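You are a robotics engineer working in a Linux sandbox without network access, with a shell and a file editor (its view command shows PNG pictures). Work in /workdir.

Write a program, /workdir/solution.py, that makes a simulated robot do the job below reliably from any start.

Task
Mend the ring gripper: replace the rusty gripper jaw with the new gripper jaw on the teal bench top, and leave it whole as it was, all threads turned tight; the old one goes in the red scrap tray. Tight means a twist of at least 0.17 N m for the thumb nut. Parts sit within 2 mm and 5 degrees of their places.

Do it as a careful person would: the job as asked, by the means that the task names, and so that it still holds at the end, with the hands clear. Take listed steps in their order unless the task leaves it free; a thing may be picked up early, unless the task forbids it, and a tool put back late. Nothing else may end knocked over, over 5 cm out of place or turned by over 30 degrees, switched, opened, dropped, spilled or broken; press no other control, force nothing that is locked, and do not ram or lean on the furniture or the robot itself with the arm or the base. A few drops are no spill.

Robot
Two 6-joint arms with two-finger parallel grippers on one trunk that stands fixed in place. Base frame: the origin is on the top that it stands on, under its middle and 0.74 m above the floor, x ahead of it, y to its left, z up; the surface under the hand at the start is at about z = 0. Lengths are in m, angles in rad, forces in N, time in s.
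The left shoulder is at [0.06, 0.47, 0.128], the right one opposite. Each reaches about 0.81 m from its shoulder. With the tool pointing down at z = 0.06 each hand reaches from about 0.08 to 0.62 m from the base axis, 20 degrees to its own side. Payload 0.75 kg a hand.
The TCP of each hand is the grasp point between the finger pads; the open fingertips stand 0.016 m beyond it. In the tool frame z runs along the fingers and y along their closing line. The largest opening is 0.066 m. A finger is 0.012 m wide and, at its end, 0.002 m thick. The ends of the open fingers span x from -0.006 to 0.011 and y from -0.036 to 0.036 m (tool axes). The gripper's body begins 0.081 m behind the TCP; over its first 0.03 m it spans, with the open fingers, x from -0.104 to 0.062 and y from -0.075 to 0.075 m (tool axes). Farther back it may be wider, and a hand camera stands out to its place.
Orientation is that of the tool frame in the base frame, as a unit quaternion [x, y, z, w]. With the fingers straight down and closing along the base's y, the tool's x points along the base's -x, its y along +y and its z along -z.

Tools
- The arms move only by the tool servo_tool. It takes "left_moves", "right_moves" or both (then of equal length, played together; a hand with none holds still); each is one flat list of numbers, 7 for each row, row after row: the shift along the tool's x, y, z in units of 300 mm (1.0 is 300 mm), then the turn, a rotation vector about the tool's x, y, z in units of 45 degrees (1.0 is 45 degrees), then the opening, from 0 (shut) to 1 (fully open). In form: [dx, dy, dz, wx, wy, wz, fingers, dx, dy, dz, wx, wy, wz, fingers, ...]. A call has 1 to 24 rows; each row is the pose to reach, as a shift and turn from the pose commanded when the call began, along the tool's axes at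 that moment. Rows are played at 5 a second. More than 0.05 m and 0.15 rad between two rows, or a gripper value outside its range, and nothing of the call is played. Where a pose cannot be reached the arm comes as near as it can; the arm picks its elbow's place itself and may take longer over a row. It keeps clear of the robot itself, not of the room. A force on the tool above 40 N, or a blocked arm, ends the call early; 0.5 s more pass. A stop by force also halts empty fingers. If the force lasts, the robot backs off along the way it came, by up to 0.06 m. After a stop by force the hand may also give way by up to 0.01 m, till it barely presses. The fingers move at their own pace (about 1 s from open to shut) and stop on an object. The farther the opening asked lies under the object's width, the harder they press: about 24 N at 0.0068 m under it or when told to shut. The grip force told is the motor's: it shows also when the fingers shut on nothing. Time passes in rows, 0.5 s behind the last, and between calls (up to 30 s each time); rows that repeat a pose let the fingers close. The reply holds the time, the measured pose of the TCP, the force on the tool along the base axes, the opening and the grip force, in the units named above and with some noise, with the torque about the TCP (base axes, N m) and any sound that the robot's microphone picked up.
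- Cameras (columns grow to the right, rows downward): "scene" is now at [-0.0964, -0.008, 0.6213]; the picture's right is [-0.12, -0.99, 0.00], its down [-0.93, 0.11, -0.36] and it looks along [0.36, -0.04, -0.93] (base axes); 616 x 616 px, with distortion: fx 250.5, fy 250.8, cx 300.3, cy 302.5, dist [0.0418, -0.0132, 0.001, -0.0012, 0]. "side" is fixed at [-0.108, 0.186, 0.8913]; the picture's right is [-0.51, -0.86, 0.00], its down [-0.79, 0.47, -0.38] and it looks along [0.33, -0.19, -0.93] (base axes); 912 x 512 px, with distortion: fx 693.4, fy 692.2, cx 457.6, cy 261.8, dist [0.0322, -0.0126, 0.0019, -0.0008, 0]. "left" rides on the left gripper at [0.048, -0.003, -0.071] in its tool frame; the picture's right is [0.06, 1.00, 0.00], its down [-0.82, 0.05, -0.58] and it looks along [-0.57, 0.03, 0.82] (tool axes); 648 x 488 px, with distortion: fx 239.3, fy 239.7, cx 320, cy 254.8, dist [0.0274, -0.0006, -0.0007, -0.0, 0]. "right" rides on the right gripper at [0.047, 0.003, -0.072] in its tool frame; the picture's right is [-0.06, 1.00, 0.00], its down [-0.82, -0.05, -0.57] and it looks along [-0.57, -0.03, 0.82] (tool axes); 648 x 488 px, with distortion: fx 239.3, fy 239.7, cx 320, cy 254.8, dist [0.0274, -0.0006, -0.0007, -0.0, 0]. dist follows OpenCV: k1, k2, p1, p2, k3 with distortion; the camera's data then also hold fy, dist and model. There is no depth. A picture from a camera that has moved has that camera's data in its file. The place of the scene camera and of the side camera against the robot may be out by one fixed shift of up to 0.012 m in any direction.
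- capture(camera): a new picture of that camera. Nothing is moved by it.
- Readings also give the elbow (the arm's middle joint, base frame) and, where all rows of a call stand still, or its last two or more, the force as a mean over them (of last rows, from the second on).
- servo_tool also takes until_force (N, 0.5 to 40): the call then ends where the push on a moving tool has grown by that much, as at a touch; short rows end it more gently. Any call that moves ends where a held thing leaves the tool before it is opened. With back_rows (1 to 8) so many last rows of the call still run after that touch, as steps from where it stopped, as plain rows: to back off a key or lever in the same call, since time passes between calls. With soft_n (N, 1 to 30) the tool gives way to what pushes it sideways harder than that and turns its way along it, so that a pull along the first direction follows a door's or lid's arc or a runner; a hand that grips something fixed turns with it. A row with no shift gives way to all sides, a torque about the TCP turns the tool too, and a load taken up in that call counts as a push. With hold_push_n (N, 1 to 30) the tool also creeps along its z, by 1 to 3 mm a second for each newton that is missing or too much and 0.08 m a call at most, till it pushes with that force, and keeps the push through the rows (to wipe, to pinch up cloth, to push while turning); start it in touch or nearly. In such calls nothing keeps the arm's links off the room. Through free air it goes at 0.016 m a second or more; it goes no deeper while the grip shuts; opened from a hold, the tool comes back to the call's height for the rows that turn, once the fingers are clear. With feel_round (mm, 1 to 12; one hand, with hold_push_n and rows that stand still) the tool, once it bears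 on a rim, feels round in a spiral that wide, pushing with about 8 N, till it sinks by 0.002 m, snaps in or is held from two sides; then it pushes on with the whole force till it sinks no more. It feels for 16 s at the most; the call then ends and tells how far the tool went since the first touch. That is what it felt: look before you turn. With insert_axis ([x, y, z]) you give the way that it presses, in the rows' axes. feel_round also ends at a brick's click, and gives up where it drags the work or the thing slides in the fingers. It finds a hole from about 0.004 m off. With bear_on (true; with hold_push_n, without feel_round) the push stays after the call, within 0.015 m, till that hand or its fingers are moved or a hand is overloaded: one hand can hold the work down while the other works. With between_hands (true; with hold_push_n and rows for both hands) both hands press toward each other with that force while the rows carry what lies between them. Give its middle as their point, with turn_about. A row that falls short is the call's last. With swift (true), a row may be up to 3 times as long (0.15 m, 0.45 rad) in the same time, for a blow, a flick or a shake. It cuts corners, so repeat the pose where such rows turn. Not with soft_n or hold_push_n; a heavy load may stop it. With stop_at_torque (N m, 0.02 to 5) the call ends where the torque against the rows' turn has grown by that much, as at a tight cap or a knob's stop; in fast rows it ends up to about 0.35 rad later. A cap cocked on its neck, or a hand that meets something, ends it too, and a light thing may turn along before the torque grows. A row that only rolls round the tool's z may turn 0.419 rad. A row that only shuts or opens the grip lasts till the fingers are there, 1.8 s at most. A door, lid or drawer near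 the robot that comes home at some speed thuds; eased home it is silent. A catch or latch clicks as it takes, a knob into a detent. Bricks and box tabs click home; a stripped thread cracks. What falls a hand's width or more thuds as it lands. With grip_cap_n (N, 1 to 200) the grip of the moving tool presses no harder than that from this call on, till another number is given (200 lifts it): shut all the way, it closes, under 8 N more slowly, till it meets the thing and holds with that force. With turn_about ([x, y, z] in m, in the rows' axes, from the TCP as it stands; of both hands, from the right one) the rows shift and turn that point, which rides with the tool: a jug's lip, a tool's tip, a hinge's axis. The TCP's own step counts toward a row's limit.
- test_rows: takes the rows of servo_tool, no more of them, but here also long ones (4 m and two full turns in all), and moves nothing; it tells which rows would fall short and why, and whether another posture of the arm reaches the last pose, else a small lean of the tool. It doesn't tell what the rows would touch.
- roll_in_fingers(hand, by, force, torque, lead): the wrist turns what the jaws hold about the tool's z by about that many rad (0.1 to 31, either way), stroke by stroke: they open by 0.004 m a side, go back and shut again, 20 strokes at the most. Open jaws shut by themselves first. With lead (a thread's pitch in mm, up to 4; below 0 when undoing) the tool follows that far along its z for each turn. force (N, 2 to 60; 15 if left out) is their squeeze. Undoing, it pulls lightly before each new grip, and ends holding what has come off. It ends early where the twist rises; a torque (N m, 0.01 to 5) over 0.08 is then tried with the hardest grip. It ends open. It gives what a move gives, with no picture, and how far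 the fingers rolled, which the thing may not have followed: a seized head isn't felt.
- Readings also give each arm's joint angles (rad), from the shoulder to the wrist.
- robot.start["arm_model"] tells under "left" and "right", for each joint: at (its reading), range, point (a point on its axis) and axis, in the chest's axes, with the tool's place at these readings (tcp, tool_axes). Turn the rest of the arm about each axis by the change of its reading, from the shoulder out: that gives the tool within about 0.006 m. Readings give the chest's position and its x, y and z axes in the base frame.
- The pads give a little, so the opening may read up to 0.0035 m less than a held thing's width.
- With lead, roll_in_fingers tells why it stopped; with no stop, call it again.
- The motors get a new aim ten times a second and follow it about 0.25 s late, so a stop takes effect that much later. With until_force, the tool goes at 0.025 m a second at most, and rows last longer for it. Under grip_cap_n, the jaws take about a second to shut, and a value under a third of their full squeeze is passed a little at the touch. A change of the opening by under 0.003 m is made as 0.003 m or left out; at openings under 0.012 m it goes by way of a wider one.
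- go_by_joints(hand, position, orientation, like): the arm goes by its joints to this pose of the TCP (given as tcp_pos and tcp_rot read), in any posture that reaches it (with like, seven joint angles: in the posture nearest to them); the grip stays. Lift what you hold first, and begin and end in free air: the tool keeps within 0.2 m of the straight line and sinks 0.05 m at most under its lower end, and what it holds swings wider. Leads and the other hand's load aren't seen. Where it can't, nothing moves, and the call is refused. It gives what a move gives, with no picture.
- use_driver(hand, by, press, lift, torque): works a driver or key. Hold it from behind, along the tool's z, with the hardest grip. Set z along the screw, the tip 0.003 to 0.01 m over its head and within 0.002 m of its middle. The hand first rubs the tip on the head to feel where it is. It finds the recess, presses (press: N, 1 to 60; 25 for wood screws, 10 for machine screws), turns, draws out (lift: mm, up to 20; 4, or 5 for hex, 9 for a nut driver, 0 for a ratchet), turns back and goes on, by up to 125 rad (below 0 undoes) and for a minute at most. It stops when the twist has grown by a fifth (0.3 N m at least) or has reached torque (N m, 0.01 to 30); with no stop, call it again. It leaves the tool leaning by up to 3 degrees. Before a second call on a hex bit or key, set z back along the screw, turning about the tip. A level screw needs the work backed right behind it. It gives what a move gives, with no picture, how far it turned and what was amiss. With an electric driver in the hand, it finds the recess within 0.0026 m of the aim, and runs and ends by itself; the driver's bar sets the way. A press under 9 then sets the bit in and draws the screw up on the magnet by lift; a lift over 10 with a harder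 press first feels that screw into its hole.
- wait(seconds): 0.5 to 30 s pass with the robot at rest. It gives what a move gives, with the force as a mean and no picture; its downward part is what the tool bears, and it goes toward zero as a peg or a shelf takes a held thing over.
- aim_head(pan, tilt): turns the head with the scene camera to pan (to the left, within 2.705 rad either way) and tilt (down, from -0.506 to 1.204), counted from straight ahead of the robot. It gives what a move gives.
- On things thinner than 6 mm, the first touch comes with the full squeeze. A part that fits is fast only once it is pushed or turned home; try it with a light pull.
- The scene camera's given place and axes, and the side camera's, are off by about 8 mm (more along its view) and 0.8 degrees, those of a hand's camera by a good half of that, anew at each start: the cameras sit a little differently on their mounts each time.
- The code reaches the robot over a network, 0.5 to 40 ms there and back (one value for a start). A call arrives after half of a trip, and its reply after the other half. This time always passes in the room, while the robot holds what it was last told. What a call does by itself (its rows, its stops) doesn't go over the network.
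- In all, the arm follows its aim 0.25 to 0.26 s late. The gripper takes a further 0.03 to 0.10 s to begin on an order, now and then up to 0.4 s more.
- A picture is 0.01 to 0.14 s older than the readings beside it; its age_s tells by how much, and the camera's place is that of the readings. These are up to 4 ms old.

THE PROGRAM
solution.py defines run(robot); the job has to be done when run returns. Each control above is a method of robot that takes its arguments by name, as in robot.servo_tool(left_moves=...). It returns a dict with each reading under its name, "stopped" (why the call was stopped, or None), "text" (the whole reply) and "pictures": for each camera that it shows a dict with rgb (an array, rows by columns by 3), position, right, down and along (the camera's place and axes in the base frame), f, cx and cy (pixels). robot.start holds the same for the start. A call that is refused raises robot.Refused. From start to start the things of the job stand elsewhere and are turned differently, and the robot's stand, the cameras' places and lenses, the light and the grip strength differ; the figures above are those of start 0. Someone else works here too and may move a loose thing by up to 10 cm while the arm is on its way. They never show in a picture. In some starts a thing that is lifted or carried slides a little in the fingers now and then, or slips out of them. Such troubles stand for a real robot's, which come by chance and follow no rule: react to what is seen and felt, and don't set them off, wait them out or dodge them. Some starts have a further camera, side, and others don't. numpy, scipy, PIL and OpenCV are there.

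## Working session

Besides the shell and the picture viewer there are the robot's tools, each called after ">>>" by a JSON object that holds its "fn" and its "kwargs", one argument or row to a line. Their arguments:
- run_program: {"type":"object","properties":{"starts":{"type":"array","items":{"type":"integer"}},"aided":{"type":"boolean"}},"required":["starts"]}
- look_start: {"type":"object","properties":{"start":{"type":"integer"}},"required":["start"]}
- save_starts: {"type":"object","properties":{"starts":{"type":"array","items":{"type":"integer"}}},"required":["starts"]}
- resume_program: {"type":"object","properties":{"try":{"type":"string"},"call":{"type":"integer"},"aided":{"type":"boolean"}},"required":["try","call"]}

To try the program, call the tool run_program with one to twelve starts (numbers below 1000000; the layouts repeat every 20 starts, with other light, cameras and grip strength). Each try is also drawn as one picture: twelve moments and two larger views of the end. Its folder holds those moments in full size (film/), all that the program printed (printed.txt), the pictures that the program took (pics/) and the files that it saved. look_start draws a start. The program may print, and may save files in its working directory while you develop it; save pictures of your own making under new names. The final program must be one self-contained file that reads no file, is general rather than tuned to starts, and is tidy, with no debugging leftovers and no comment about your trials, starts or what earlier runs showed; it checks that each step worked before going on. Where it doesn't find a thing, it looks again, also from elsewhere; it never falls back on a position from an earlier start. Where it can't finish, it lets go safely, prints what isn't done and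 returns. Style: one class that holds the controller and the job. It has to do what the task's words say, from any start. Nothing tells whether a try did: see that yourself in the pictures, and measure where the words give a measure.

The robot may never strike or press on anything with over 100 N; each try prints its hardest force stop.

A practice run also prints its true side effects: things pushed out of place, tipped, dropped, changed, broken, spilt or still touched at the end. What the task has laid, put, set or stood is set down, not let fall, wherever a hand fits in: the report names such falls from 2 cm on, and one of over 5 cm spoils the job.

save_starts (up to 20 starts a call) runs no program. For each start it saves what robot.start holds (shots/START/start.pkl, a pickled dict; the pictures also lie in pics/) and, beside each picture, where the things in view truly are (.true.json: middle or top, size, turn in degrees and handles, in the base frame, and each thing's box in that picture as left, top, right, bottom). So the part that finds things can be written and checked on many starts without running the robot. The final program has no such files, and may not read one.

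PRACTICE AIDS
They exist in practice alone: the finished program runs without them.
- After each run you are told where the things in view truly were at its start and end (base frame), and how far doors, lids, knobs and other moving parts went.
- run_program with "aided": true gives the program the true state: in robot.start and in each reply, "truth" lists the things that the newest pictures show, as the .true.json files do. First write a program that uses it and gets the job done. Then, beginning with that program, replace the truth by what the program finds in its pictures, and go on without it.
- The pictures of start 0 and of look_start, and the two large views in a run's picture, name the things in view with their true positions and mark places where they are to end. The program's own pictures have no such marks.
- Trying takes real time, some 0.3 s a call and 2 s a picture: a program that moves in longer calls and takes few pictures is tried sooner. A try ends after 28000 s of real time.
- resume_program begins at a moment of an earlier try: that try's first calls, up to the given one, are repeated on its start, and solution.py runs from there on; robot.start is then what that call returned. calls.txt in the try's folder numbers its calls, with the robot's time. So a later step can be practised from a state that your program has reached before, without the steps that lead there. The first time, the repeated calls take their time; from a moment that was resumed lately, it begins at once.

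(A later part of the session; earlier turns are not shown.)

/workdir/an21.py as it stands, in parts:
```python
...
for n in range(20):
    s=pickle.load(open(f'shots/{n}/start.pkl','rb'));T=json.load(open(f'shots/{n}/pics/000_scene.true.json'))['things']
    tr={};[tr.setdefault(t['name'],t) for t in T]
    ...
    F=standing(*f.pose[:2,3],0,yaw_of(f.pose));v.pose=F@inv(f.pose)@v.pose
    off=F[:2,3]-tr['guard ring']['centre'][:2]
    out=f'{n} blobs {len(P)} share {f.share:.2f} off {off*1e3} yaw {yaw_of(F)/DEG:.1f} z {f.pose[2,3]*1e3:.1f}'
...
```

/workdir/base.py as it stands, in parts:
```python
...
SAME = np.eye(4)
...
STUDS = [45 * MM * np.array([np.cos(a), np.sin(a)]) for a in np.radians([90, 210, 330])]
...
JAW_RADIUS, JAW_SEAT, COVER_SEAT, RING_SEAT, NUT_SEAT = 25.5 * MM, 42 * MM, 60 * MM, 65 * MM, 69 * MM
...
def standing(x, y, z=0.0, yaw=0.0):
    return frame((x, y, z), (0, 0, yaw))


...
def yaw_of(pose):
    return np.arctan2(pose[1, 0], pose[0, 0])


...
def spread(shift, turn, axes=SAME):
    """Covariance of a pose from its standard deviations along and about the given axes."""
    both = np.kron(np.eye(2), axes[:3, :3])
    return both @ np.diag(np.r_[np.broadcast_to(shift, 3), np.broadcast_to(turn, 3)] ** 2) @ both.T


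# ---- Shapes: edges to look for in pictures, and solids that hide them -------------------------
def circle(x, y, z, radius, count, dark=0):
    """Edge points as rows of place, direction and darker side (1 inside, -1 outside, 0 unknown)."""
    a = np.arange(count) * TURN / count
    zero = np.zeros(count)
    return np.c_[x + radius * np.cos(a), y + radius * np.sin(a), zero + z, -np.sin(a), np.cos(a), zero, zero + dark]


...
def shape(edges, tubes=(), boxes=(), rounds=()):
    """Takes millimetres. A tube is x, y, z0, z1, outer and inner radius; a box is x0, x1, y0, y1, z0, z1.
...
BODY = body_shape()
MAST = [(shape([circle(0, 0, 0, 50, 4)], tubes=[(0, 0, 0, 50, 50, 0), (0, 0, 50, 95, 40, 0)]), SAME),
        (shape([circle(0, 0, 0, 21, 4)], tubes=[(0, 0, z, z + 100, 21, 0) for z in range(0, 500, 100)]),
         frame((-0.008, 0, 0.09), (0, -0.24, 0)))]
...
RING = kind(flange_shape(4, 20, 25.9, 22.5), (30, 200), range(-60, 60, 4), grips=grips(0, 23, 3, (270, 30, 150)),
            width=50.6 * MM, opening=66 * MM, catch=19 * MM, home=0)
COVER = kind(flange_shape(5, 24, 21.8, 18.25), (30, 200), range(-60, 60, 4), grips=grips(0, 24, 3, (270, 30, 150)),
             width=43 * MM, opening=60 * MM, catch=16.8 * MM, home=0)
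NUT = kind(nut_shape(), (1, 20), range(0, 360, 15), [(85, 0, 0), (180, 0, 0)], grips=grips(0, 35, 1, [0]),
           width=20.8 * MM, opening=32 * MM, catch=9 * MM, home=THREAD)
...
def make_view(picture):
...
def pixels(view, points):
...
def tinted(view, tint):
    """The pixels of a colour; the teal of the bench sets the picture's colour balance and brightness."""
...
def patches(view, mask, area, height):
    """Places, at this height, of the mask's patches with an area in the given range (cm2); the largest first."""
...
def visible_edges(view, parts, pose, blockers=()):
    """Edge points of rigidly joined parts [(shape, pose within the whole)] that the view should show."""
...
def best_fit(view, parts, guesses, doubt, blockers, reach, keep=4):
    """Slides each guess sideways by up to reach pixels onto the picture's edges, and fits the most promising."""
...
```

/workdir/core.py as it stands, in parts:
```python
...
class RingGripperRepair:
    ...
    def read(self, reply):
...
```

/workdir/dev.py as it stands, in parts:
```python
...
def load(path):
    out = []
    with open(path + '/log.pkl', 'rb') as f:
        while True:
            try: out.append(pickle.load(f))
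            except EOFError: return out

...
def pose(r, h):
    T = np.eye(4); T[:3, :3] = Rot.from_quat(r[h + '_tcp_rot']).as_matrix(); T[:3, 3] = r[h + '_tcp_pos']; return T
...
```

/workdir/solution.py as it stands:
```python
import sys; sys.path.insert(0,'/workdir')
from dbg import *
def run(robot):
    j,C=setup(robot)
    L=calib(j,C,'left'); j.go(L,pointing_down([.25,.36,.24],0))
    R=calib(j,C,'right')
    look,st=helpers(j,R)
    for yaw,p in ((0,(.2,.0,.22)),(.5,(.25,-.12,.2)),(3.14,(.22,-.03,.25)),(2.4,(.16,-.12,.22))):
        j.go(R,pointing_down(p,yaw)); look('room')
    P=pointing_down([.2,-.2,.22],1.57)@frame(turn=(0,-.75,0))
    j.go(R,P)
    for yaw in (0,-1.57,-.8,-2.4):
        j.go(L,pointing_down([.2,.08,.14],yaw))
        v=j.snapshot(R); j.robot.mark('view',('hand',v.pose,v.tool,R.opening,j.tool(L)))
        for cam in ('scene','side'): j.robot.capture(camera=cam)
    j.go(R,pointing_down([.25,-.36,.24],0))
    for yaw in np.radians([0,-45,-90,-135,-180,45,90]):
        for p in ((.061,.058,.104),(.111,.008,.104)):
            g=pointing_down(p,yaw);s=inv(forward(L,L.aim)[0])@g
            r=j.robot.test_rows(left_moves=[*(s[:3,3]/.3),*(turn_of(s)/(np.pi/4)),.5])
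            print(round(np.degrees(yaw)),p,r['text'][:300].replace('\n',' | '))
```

View /workdir/v/m.png

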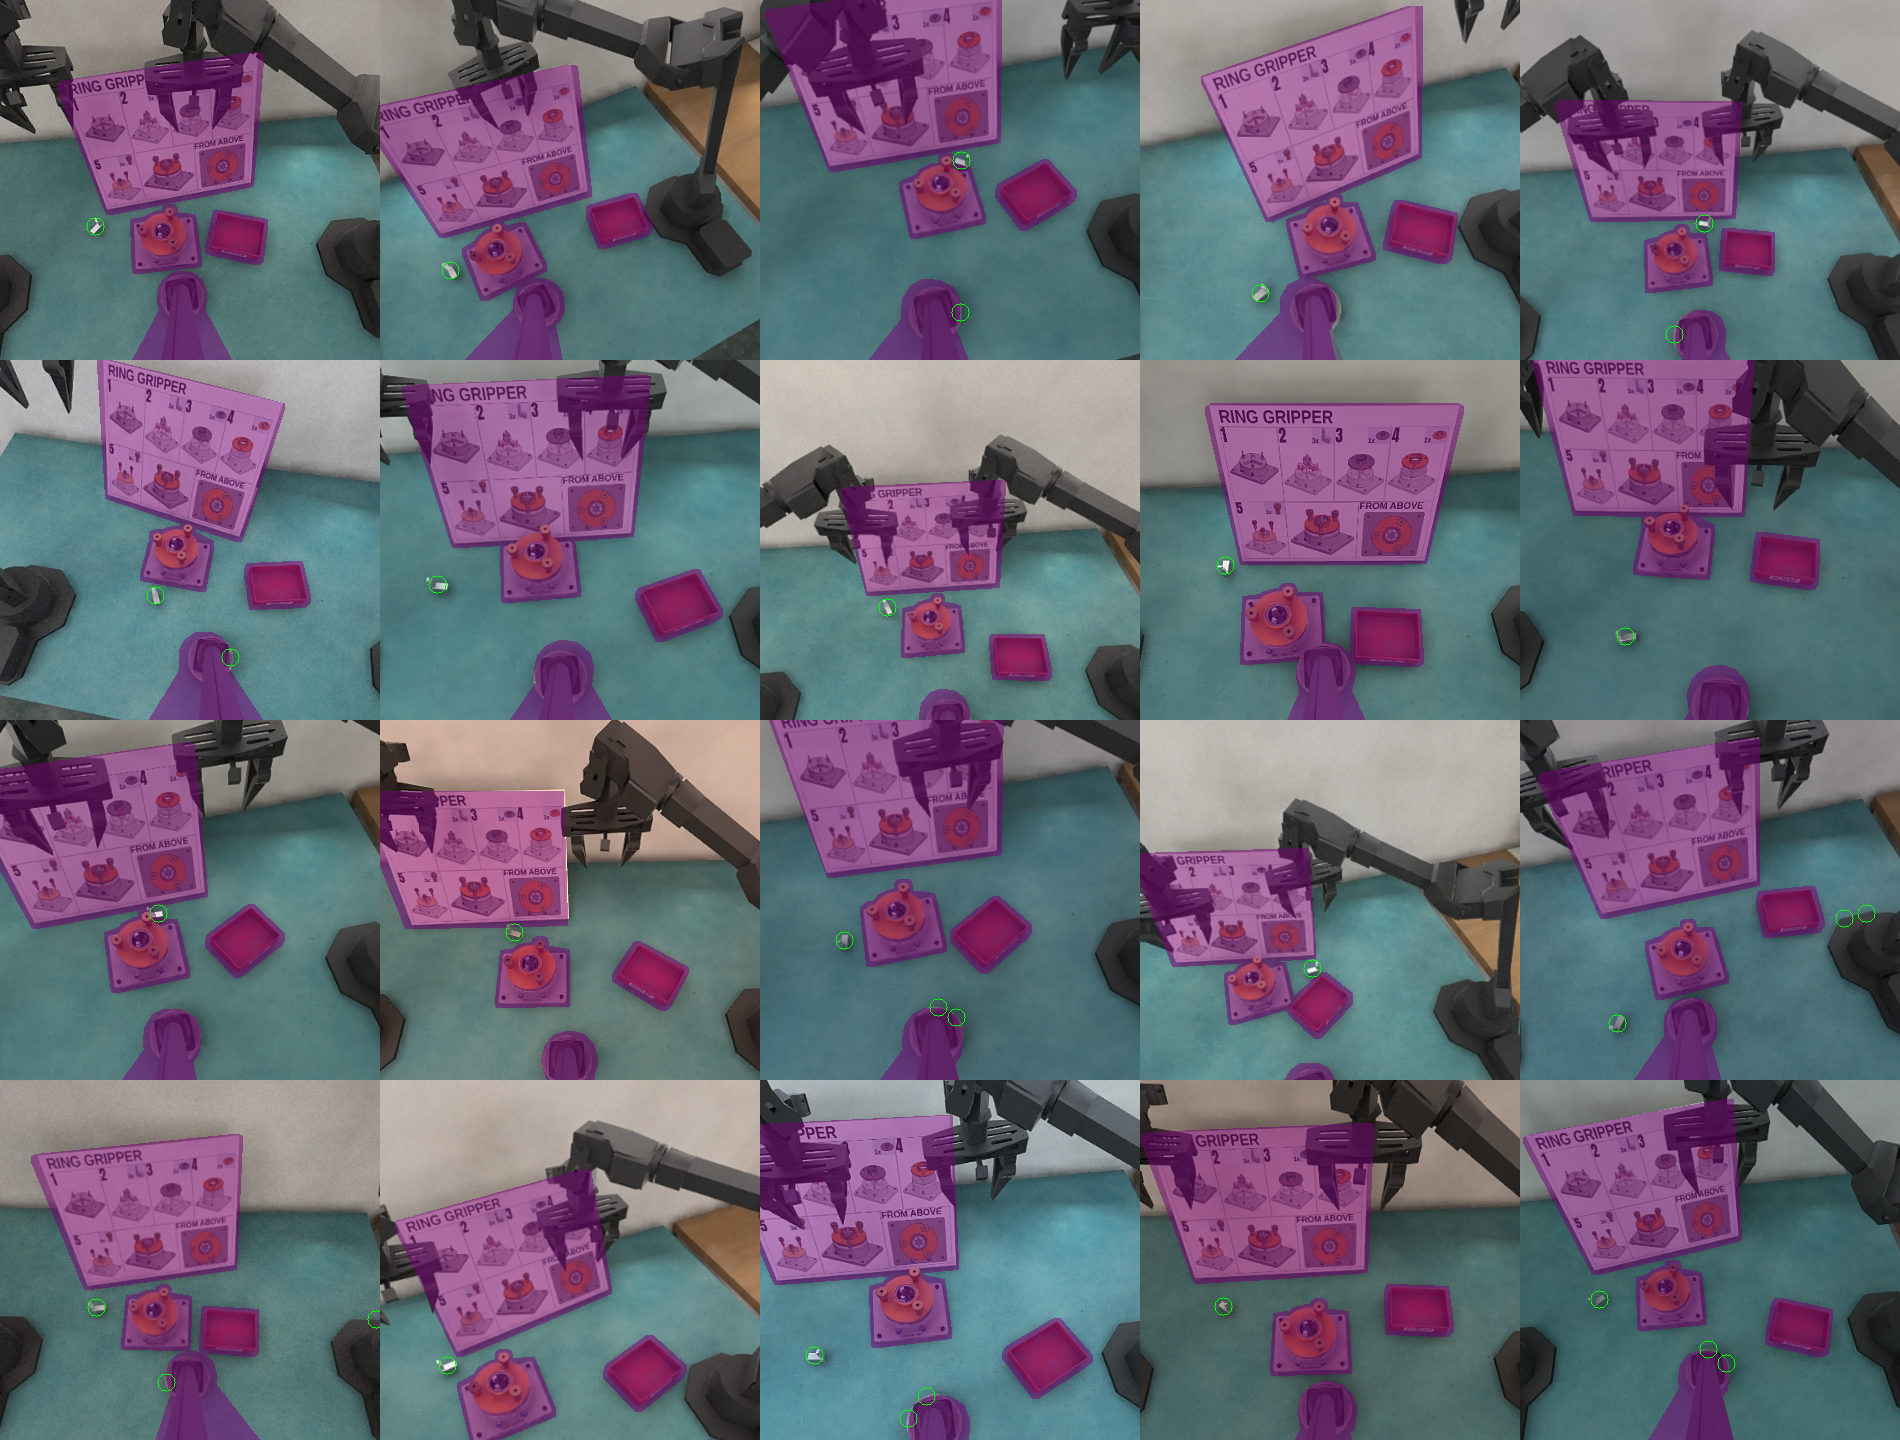

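```bash
cd /workdir && ls runs runs/019_start7 && cat > an22.py <<'EOF'
from base import *
import pickle,json,time
np.set_printoptions(suppress=True,precision=1,linewidth=200)
A=[(BODY,SAME),(COVER.form,standing(0,0,COVER_SEAT)),(RING.form,standing(0,0,RING_SEAT))]+[(NUT.form,standing(*p,NUT_SEAT)) for p in STUDS]
ims=[]
import sys
R,H=float(sys.argv[1]),float(sys.argv[2])
FOOT=shape([circle(0,0,H,R,40,1)],tubes=[(0,0,0,H,R,0)])
for n in range(20):
    s=pickle.load(open(f'shots/{n}/start.pkl','rb'));T=json.load(open(f'shots/{n}/pics/000_scene.true.json'))['things']
    tr={};[tr.setdefault(t['name'],t) for t in T]
    v=make_view(s['pictures']['scene']);t0=time.time()
    P=patches(v,tinted(v,'orange'),(15,200),.07)
    G=[standing(*p[:2],0,y) for p in P for y in np.radians(range(0,360,10))]
    f=best_fit(v,A,G,spread((.01,.01,.008),np.radians((.8,.8,8))),(),8,6)
    F=standing(*f.pose[:2,3],0,yaw_of(f.pose));v.pose=F@inv(f.pose)@v.pose
    off=F[:2,3]-tr['guard ring']['centre'][:2]
    g=best_fit(v,[(FOOT,SAME)],[SAME],spread((.01,.01,.002),np.radians((.1,.1,.1))),MAST[1:],12)
    print(n,off*1e3,round(g.share,2),g.count,g.pose[:3,3]*1e3,'err',(g.pose[:2,3]-off)*1e3)
    c=pixels(v,np.array([[0,0,.05]]))[0].astype(int)
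    im=cv2.resize(v.rgb[c[1]-45:c[1]+45,c[0]-45:c[0]+45,::-1],None,fx=4,fy=4,interpolation=cv2.INTER_CUBIC)
    im=(255*(im/255.)**.6).astype(np.uint8)
    e=visible_edges(v,[(FOOT,SAME)],g.pose,MAST[1:])
    for u in e.spots: cv2.circle(im,tuple(((u-c+45.5)*4).astype(int)),1,(0,255,0),-1)
    ims.append(im)
cv2.imwrite('v/m.png',np.vstack([np.hstack(ims[i:i+5]) for i in range(0,10,5)]))
EOF
python an22.py 50 50
```

```text
runs:
002_start7
003_start7
004_start12
004_start4
004_start7
005_start7
006_start7
007_start7
008_start7
009_start7
010_start7
011_start7
012_start7
013_start7
014_start7
015_start0
015_start1
015_start2
015_start3
015_start5
015_start6
015_start7
015_start8
016_start0
016_start2
017_start2
017_start7
018_start2
018_start7
019_start7

runs/019_start7:
calls.txt
film
film.png
log.pkl
pics
printed.txt
solution.py
0 [ 4.2 -0.2] 0.43 12 [-3.5  2.2 -0.2] err [-7.7  2.4]
1 [0.9 4.6] 0.46 12 [-5.2  8.7 -0.3] err [-6.1  4. ]
2 [-5.9 -4.8] 0.5 13 [-13.8  -1.5  -0.2] err [-7.9  3.3]
3 [ -6.7 -14.6] 0.41 11 [-11.6  -8.1  -0.1] err [-4.9  6.4]
4 [7.3 8.9] 0.41 12 [-1.1 14.  -0.2] err [-8.3  5. ]
5 [  5.  -13.7] 0.58 15 [ -2.5 -17.9  -0.3] err [-7.6 -4.1]
6 [-9.1 11.5] 0.42 10 [-16.5  10.8  -0.1] err [-7.4 -0.7]
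7 [-11.6 -10.5] 0.46 13 [-19.   -5.9  -0.1] err [-7.4  4.6]
8 [7.5 5.1] 0.41 12 [ 1.5  8.1 -0.3] err [-6.  3.]
9 [-9.7 -3.6] 0.32 8 [-18.7  -2.1  -0.2] err [-9.   1.5]
10 [ 5.3 -7.4] 0.38 11 [-2.2 -3.5 -0.1] err [-7.5  3.9]
11 [1.6 7.6] 0.4 12 [-5.4  7.5 -0.4] err [-7. -0.]
12 [10.1 -5.6] 0.34 10 [ 2.2 -2.9 -0.2] err [-7.8  2.7]
13 [-4.7 -3.4] 0.33 10 [-14.1  -4.7  -0.1] err [-9.4 -1.3]
14 [ 6.7 -2.9] 0.45 13 [-0.5  0.1 -0.2] err [-7.2  2.9]
15 [-0.4  9.5] 0.5 13 [-12.4  10.2  -0.2] err [-12.    0.7]
16 [-5.1 -1.3] 0.31 9 [-13.    0.7  -0.3] err [-7.9  2. ]
17 [10.7  7.7] 0.43 13 [ 3.4 11.9 -0.2] err [-7.3  4.2]
18 [8.2 3.3] 0.38 11 [ 1.7  7.2 -0.2] err [-6.5  3.9]
19 [15.9 -9.8] 0.4 12 [  7.1 -10.1  -0.1] err [-8.8 -0.3]
```

View /workdir/v/m.png

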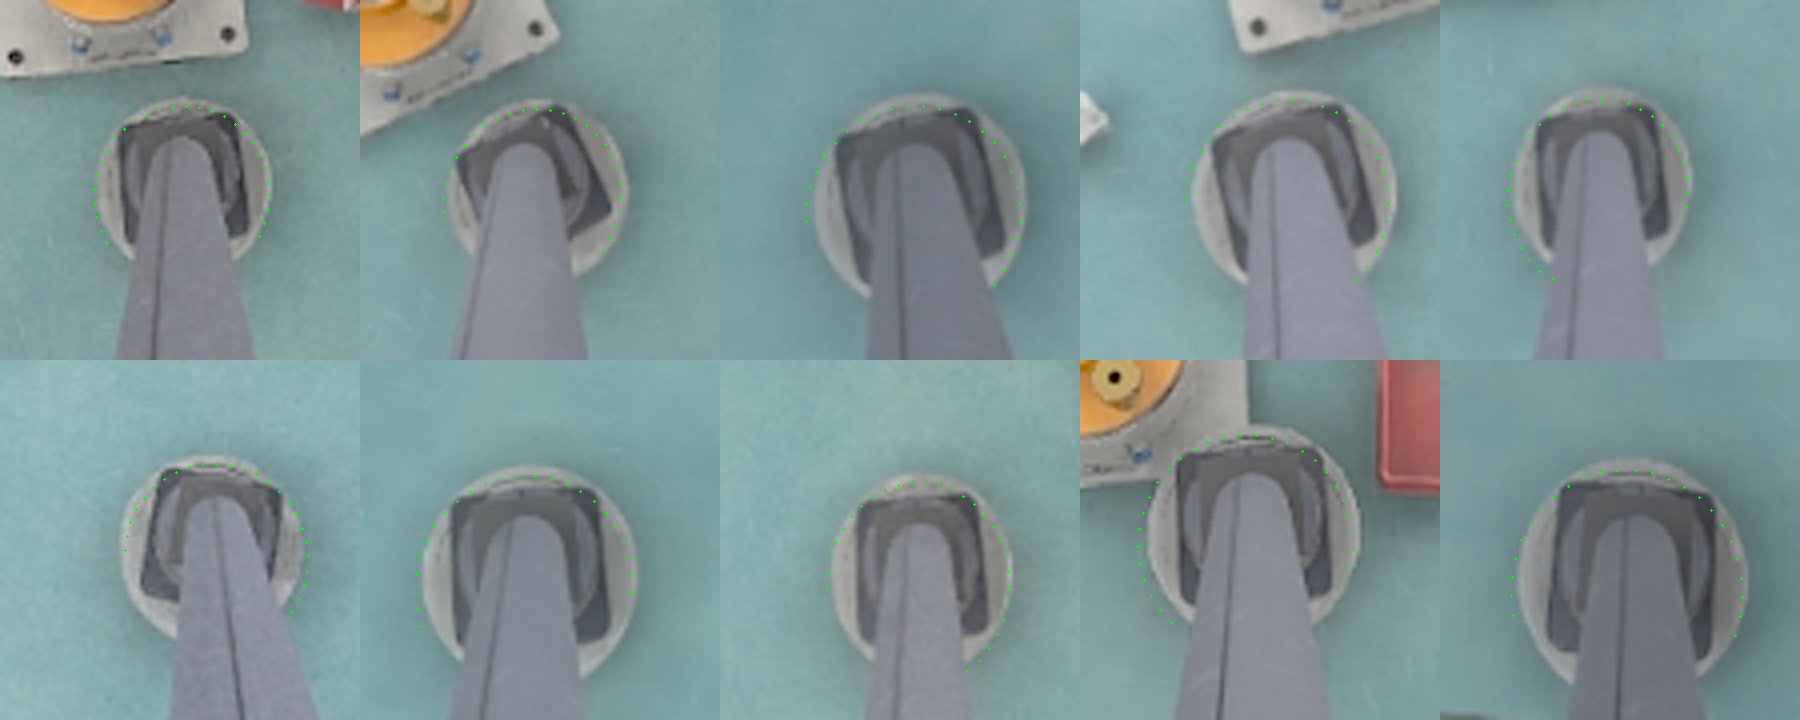

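```bash
cd /workdir && sed -i 's/circle(0,0,H,R,40,1)/circle(0,0,H,R,40)/' an22.py && python - <<'EOF'
s=open('/workdir/an22.py').read()
s=s.replace("    g=best_fit(v,[(FOOT","    w=Record(**vars(v));w.tone=cv2.GaussianBlur(np.dstack([tinted(v,'teal')*2.]*3).astype(np.float32),(0,0),.7);w.slopes=None\n    g=best_fit(w,[(FOOT")
open('/workdir/an22.py','w').write(s)
EOF
python an22.py 51 50; cat runs/013_start7/solution.py runs/018_start7/solution.py runs/007_start7/solution.py | head -150
```

```text
0 [ 4.2 -0.2] 1.0 28 [ 1.4  0.5 -0.4] err [-2.8  0.7]
1 [0.9 4.6] 0.68 19 [-2.2  3.7  0.3] err [-3.2 -0.9]
2 [-5.9 -4.8] 1.0 26 [-9.1 -6.  -0.4] err [-3.2 -1.2]
3 [ -6.7 -14.6] 0.86 24 [ -8.7 -13.4  -0. ] err [-2.   1.2]
4 [7.3 8.9] 0.97 29 [ 4.4 11.1 -0.6] err [-2.9  2.2]
5 [  5.  -13.7] 0.96 25 [  1.2 -13.9  -0.3] err [-3.9 -0.1]
6 [-9.1 11.5] 1.0 25 [-12.1   7.7  -0.5] err [-2.9 -3.8]
7 [-11.6 -10.5] 1.0 29 [-14.7  -8.2  -0.4] err [-3.   2.3]
8 [7.5 5.1] 0.8 24 [6.7 3.9 0.5] err [-0.8 -1.2]
9 [-9.7 -3.6] 1.0 26 [-13.2  -4.2  -0.7] err [-3.5 -0.6]
10 [ 5.3 -7.4] 0.93 28 [ 2.3 -6.7 -0.4] err [-3.   0.7]
11 [1.6 7.6] 1.0 30 [-0.7  5.8 -0.3] err [-2.3 -1.8]
12 [10.1 -5.6] 0.9 27 [ 6.8 -8.2 -0.1] err [-3.3 -2.6]
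13 [-4.7 -3.4] 1.0 29 [-7.5 -3.9 -0.2] err [-2.8 -0.5]
14 [ 6.7 -2.9] 0.97 28 [ 4.3 -2.5  0.1] err [-2.4  0.4]
15 [-0.4  9.5] 1.0 28 [-2.8  9.   0.6] err [-2.4 -0.5]
16 [-5.1 -1.3] 1.0 31 [-8.3 -3.9  0. ] err [-3.2 -2.6]
17 [10.7  7.7] 0.97 30 [ 8.   7.4 -1.3] err [-2.7 -0.2]
18 [8.2 3.3] 1.0 30 [ 6.   3.7 -0.9] err [-2.2  0.4]
19 [15.9 -9.8] 0.94 30 [ 12.7 -10.6  -0.1] err [-3.2 -0.9]
import sys; sys.path.insert(0, '/workdir')
from dbg import *
def run(robot):
    j = restore(robot,'007_start7/ck_nut0.pkl',95); arm=j.arms['left']; C=j.fixture[:3,3]; R=j.robot; look, st = helpers(j, arm)
    p=C+[*STUDS[0],0]
    tol = np.r_[.4 * MM, .4 * MM, 1.0 * MM, [.8 * DEG] * 3]
    def inhand(guess=None):
        v=look('hand');g=standing(*p[:2],v.tool[2,3]-.027) if guess is None else v.tool@guess
        f=fit_pose(v,[(SHAPES['nut'],np.eye(4))],g,spread((2*MM,2*MM,3*MM),(1*DEG,1*DEG,.01)),reaches=(12,8,5,3,2,2))
        h=inv(v.tool)@f.pose;print('   inhand',f.share,h[:3,3]*1e3,'world',g6(standing(*p),f.pose),nut_truth(j.reading,p));return h
    j.go(arm,pointing_down(p+[0,0,.12],-1.57))
    h=inhand();h=inhand(h)
    bottom=h[:3,3]
    for off in ((0,0),(.001,0),(0,-.001),(-.002,0),(0,.002),(.003,0),(0,0)):
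        tool=pointing_down(p+[*off,0.077],-1.57)@frame(-bottom)
        j.go(arm,lifted(tool,.004));j.trim(arm,lifted(tool,.003),tol,bottom,tries=5)
        print('off',off,(placed(j.tool(arm),bottom)-p)*1e3)
        step,_=j.fine_step(arm,lifted(tool,-.007),tol,bottom);j.run_joints(arm,[arm.angles+step],pace=.008,free=False)
        print('   landed',(placed(j.tool(arm),bottom)-p)*1e3,force(j,arm),nut_truth(j.reading,p),short(j.reading));h=inhand(h);bottom=h[:3,3]
    save(j,'nutlanded')
    roll(j,arm,-3.0);st('rolled',p);h=inhand(h)
import sys; sys.path.insert(0,'/workdir')
from dbg import *
def run(robot):
    j,C=setup(robot)
    hand='left' if C[1]>0 else 'right'; sg=1 if hand=='left' else -1
    arm=calib(j,C,hand); look,st=helpers(j,arm)
    k=0 if hand=='left' else 2
    P=C+np.r_[STUDS[k],0]
    tol=np.r_[[.5*MM]*3,[1*DEG]*3]
    def at(z,yaw,dx=3):
        return pointing_down(P+(0,0,z*MM),yaw)@frame((-dx*MM,0,0))
    def s2(tag):
        r=j.reading
        print(tag,'q6',round(np.degrees(arm.angles[5]),1),'tq',r[hand+'_wrist_torque'][2],'gf',r[hand+'_gripper_force'],'w',arm.opening,'z',round(j.tool(arm)[2,3]*1e3,1),nut_truth(r,P)[1:],(r['stopped'] or '')[:40])
    def slow(by,step,**kw):
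        n=int(round(abs(by)/step));sl=forward(arm,arm.angles)[1];a0=arm.aim;d=np.zeros(6);d[5]=by*np.sign(sl[5,5])
        return j.play(arm,[a0+d*(i+1)/n for i in range(n)],**kw)
    def regrip(z=104,dx=3,yaw=-sg*1.57,shut=True):
        j.set_fingers(arm,32*MM)
        j.go(arm,at(z,yaw,dx)); j.trim(arm,at(z,yaw,dx),tol)
        if shut: j.set_fingers(arm,0)
    j.go(arm,at(135,-sg*1.57)); j.set_fingers(arm,34*MM); look('above')
    if hand=='left':
        T=[]
        for i in range(25): r=slow(-.025,.025); T.append(r[hand+'_wrist_torque'][2])
        print('free',np.mean(T[3:]),np.std(T[3:]))
        for rep in range(3):
            regrip(); roll(j,arm,1.0)
            D=[]
            for i in range(50):
                r=slow(-.025,.025); D.append((nut_truth(r,P)[1],r[hand+'_wrist_torque'][2]))
            print('D',D)
        j.set_fingers(arm,32*MM); return
    regrip(); save(j,'shut')
    for i in range(3): regrip(); roll(j,arm,-.4); s2('fast')
    for i in range(3): regrip(z=111); roll(j,arm,-.4); s2('high')
    for i in range(3): regrip(z=95,yaw=30*DEG+.2); roll(j,arm,-.4); s2('deep')
    for i in range(3):
        regrip(z=103); sl=forward(arm,arm.angles)[1]; d=np.zeros(6); d[1]=.012/sl[2,1]; j.play(arm,[arm.aim+d]); roll(j,arm,-.4); s2('pull')
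    for i in range(3):
        regrip(z=107); sl=forward(arm,arm.angles)[1]; d=np.zeros(6); d[1]=-.012/sl[2,1]; j.play(arm,[arm.aim+d]); roll(j,arm,-.4); s2('push')
    for i in range(3):
        regrip(shut=False,yaw=-sg*1.57+1.2); arm.grip=0; slow(-1.6,.4); s2('impact')
    for i in range(3):
        regrip(); 
        sl=forward(arm,arm.angles)[1];a0=arm.aim;d=np.zeros(6);d[5]=-.12*np.sign(sl[5,5])
        j.play(arm,[a0+d*(1+n//3) for n in range(12)]); s2('pulses')
    j.set_fingers(arm,32*MM)
import sys; sys.path.insert(0, '/workdir')
from dbg import *
def run(robot):
    j, C = setup(robot); arm = calib(j, C); R = j.robot; look, st = helpers(j, arm)
    tol = np.r_[.6 * MM, .6 * MM, 1.5 * MM, [.7 * DEG] * 3]
    for i, spot in ((0, (0.2, 0.16)), (1, (0.16, 0.16)), (2, (0.12, 0.16))):
        goal = pointing_down(C + [*STUDS[i], 0.102], -3.6); p = goal[:3, 3]
        j.set_fingers(arm, 0.036)
        j.go(arm, lifted(goal, .04)); j.go(arm, lifted(goal, .022)); look('above')
        j.go(arm, goal); j.trim(arm, goal, tol); v = look('at'); j.trim(arm, goal, tol)
        j.mounted.pop(f'nut {i}')
        for k in range(20):
            j.set_fingers(arm, 0)
            roll(j, arm, 4.4)
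            z = j.tool(arm)[2, 3]; a = arm.angles + arm.slack; b = a.copy(); b[1] = arm.angles[1] - FRICTION[1] - 0.02
            j.play(arm, [b])
            if k > 6 and i == 0: R.capture(camera='left'); st('pull', p)
            if j.tool(arm)[2, 3] - z > 0.004: break
            j.play(arm, [a])
            j.set_fingers(arm, 0.031); roll(j, arm, -4.4)
        print('strokes', k + 1); look('off')
        j.go(arm, pointing_down(C + [*STUDS[i], 0.125], -1.2)); look('up'); save(j, f'nut{i}')
        j.go(arm, pointing_down(C + [*STUDS[i], 0.15], -1.2)); look('up')
        j.go(arm, pointing_down([*spot, 0.15], -1.2)); j.go(arm, pointing_down([*spot, 0.045], -1.2)); look('low'); st('low')
        j.go(arm, pointing_down([*spot, 0.028], -1.2), pace=.005); st('down'); look('down')
        j.set_fingers(arm, 0.036); j.go(arm, pointing_down([*spot, 0.07], -1.2)); look('left'); j.go(arm, pointing_down([*spot, 0.15], -1.2))
    j.set_fingers(arm, 0.066)
    j.go(arm, pointing_down(C + [0, 0, .15], -1.2)); look('bare'); save(j, 'nutsoff')
```

```bash
cd /workdir && python an22.py 52.5 35 | awk '{print $NF, $(NF-1), $(NF-2)}' | tr '\n' ';' && python - <<'EOF'
import sys; sys.path.insert(0,'/workdir')
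from dev import load
import glob,collections
seen=collections.Counter();ex={}
for run in ['007_start7','009_start7','011_start7','014_start7','017_start7','019_start7','003_start7']:
    for kind,a,b,c in load('/workdir/runs/'+run):
        if kind in('mark','start'): continue
        for l in b['text'].split('\n'):
            if l.startswith(('left_','right_','chest','head','time_s')): continue
            k=(kind,''.join(ch for ch in l if not ch.isdigit())[:60]); seen[k]+=1; ex[k]=l
        if kind=='capture' and 'keys' not in ex: ex['keys']=list(b)
        if b['stopped']: ex['S'+b['stopped'][:20]]=b['stopped']
for k,v in ex.items(): print(k if isinstance(k,str) else k[0],seen.get(k),str(v)[:400])
EOF
cat runs/008_start7/solution.py; cat runs/011_start7/solution.py | head -50
```

```text
0.8] [-0.4 err;-0.1] [-0.9 err;-0.9] [-0.9 err;1.5] [0.3 err;2.4] [-0.8 err;-0.7] [-1.4 err;-3.5] [-0.8 err;2.5] [-1.5 err;] -1. 1.7;-0.7] [-1.5 err;1.1] [-0.6 err;-1.7] [-0.4 err;-2.2] [-0.8 err;] 0. [-1.1;0.9] [-0. err;-0.6] [-0. err;-1.7] [-1.6 err;] -0. [-0.7;0.7] [0. err;-0.8] [-0.8 err;servo_tool 14 right joints allow a turn about the tool's z of: [2.443, -3.665]
servo_tool 1037 left joints allow a turn about the tool's z of: [1.222, -4.887]
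capture 159 taken
keys None ['stopped', 'text', 'taken', 'truth', 'pictures']
servo_tool 370 stops so far: 1, the hardest at 58 N
servo_tool 1 stopped in row 8 (left hand): the force on the tool passed its limit at 58 N (the readings are from after the stop); the commanded pose is now the measured one
Sstopped in row 8 (le None stopped in row 8 (left hand): the force on the tool passed its limit at 58 N (the readings are from after the stop); the commanded pose is now the measured one
servo_tool 1 left hand out of reach, approached as far as the arm can: row 8 (row 8: joint 6 at its end (1 is at the shoulder); short by 0.001 m and 0.157 rad)
servo_tool 2 heard: thud
servo_tool 1 stopped in row 1 (left hand): the held thing left the tool; the commanded pose is now the measured one
Sstopped in row 1 (le None stopped in row 1 (left hand): the held thing left the tool; the commanded pose is now the measured one
servo_tool 10 stops so far: 3
servo_tool 3 stopped in row 4 (left hand): the arm was blocked (hand on something outside); the commanded pose is now the measured one
Sstopped in row 15 (l None stopped in row 15 (left hand): the torque grew by the amount asked; the commanded pose is now the measured one
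Sstopped in row 4 (le None stopped in row 4 (left hand): the arm was blocked (hand on something outside); the commanded pose is now the measured one
servo_tool 6 stopped in row 20 (left hand): the torque grew by the amount asked; the commanded pose is now the measured one
Sstopped in row 23 (l None stopped in row 23 (left hand): the torque grew by the amount asked; the commanded pose is now the measured one
Sstopped in row 16 (l None stopped in row 16 (left hand): the torque grew by the amount asked; the commanded pose is now the measured one
Sstopped in row 20 (l None stopped in row 20 (left hand): the torque grew by the amount asked; the commanded pose is now the measured one
test_rows 10 every row is in reach
test_rows 1 left hand would fall short: row 1 (row 1: the arm would meet the robot's body; short by 0.009 m and 0.0 rad; no clear posture reaches the last pose from here; it does with the tool turned by [0.192, 0.192, 0.0] rad about the base axes)
test_rows 4 left hand would fall short: row 1 (row 1: joint 6 at its end (1 is at the shoulder); short by 0.009 m and 0.192 rad; another posture of the arm reaches the last pose)
import sys; sys.path.insert(0, '/workdir')
from dbg import *
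def tr(j,name): 
    t=truth(j.reading,name); return [(x['centre'],x['yaw'],x['tilt']) for x in t]
def run(robot):
    j = restore(robot,'007_start7/ck_nutsoff.pkl',298); arm=j.arms['left']; C=j.fixture[:3,3]; R=j.robot; look, st = helpers(j, arm)
    tol = np.r_[.6 * MM, .6 * MM, 1.5 * MM, [.7 * DEG] * 3]
    yaw=-1.57
    def hold(p,z,yaw): return pointing_down([p[0],p[1],z],yaw)@frame((-3*MM,0,0))
    for k,y in enumerate((-.2,-2.8)):
        j.go(arm,pointing_down(C+[0,0,.125],y)); look('bare')
    for name,tz,seat,spot in (('ring',.088,.065,(.24,.27)),('cover',.084,.060,(.11,.22))):
        j.set_fingers(arm,.066)
        g=hold(C,tz,yaw)
        j.go(arm,lifted(g,.025)); look('above')
        j.go(arm,g); j.trim(arm,g,tol,tries=3); look('at'); j.trim(arm,g,tol,tries=3); st('at')
        j.set_fingers(arm,0); st('shut'); look('shut'); print(tr(j,'guard ring'),tr(j,'jaw cover'))
        j.mounted.pop(name)
        for dz in (.008,.02,.04):
            j.go(arm,lifted(g,dz),pace=.005); st('up'); look('up',learn=False); print(tr(j,'guard ring'),tr(j,'jaw cover'))
        j.go(arm,lifted(g,.07)); 
        j.go(arm,hold(spot,tz+.07,yaw)); look('carry',learn=False)
        j.go(arm,hold(spot,tz-seat+.01,yaw)); j.go(arm,hold(spot,tz-seat-.004,yaw),pace=.005); st('down'); look('down',learn=False)
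        j.set_fingers(arm,.066); j.go(arm,hold(spot,.06,yaw)); look('left',learn=False);print(tr(j,'guard ring'),tr(j,'jaw cover'))
        j.go(arm,hold(spot,.10,yaw)); look('left',learn=False)
        j.go(arm,hold(spot,.15,yaw))
        for y in (-.2,-1.57,-2.8):
            j.go(arm,pointing_down(C+[0,0,.125],y)); look('bare')
        j.go(arm,pointing_down(C+[0,.08,.11],-1.57)); look('bare')
        j.go(arm,pointing_down(C+[-.07,0,.11],0)); look('bare')
        j.go(arm,pointing_down(C+[0,0,.14],-1.57))
        save(j,name+'off')
import sys; sys.path.insert(0, '/workdir')
from dbg import *
def run(robot):
    j = restore(robot,'009_start7/ck_jawup.pkl',440); arm=j.arms['left']; C=j.fixture[:3,3]; R=j.robot
    g=pointing_down(C+[0.00016,-.0282,.13],-np.pi/2)
    j.go(arm,g)
    base=arm.angles+arm.slack
    rng=np.random.default_rng(0)
    for jn in (0,2,3,4,5):
        for back,rows in ((2*FRICTION[jn]+.008,(1,1)),(2*FRICTION[jn]+.008,(2,2)),(2*FRICTION[jn]+.02,(2,2))):
            out=[]
            for k in range(7):
                aim=base.copy();aim[jn]+=k*.0005
                b=aim.copy();b[jn]-=back
                j.play(arm,[b]*rows[0]+[b+(aim-b)*(i+1)/rows[1] for i in range(rows[1])])
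                out.append((aim-arm.angles)*1e3)
            out=np.array(out);print(jn,round(back*1e3),rows,'lag',out[:,jn],'sd',out[:,jn].std().round(2),'others sd',out.std(0))
    for jn in (0,2,3,4,5):
        aim=arm.angles+arm.slack;a0=arm.angles.copy();out=[]
        for k in range(14):
            aim=aim.copy();aim[jn]+=.0007;j.play(arm,[aim]);out.append((arm.angles-a0)[jn]*1e3)
        print('ramp',jn,np.array(out))
```

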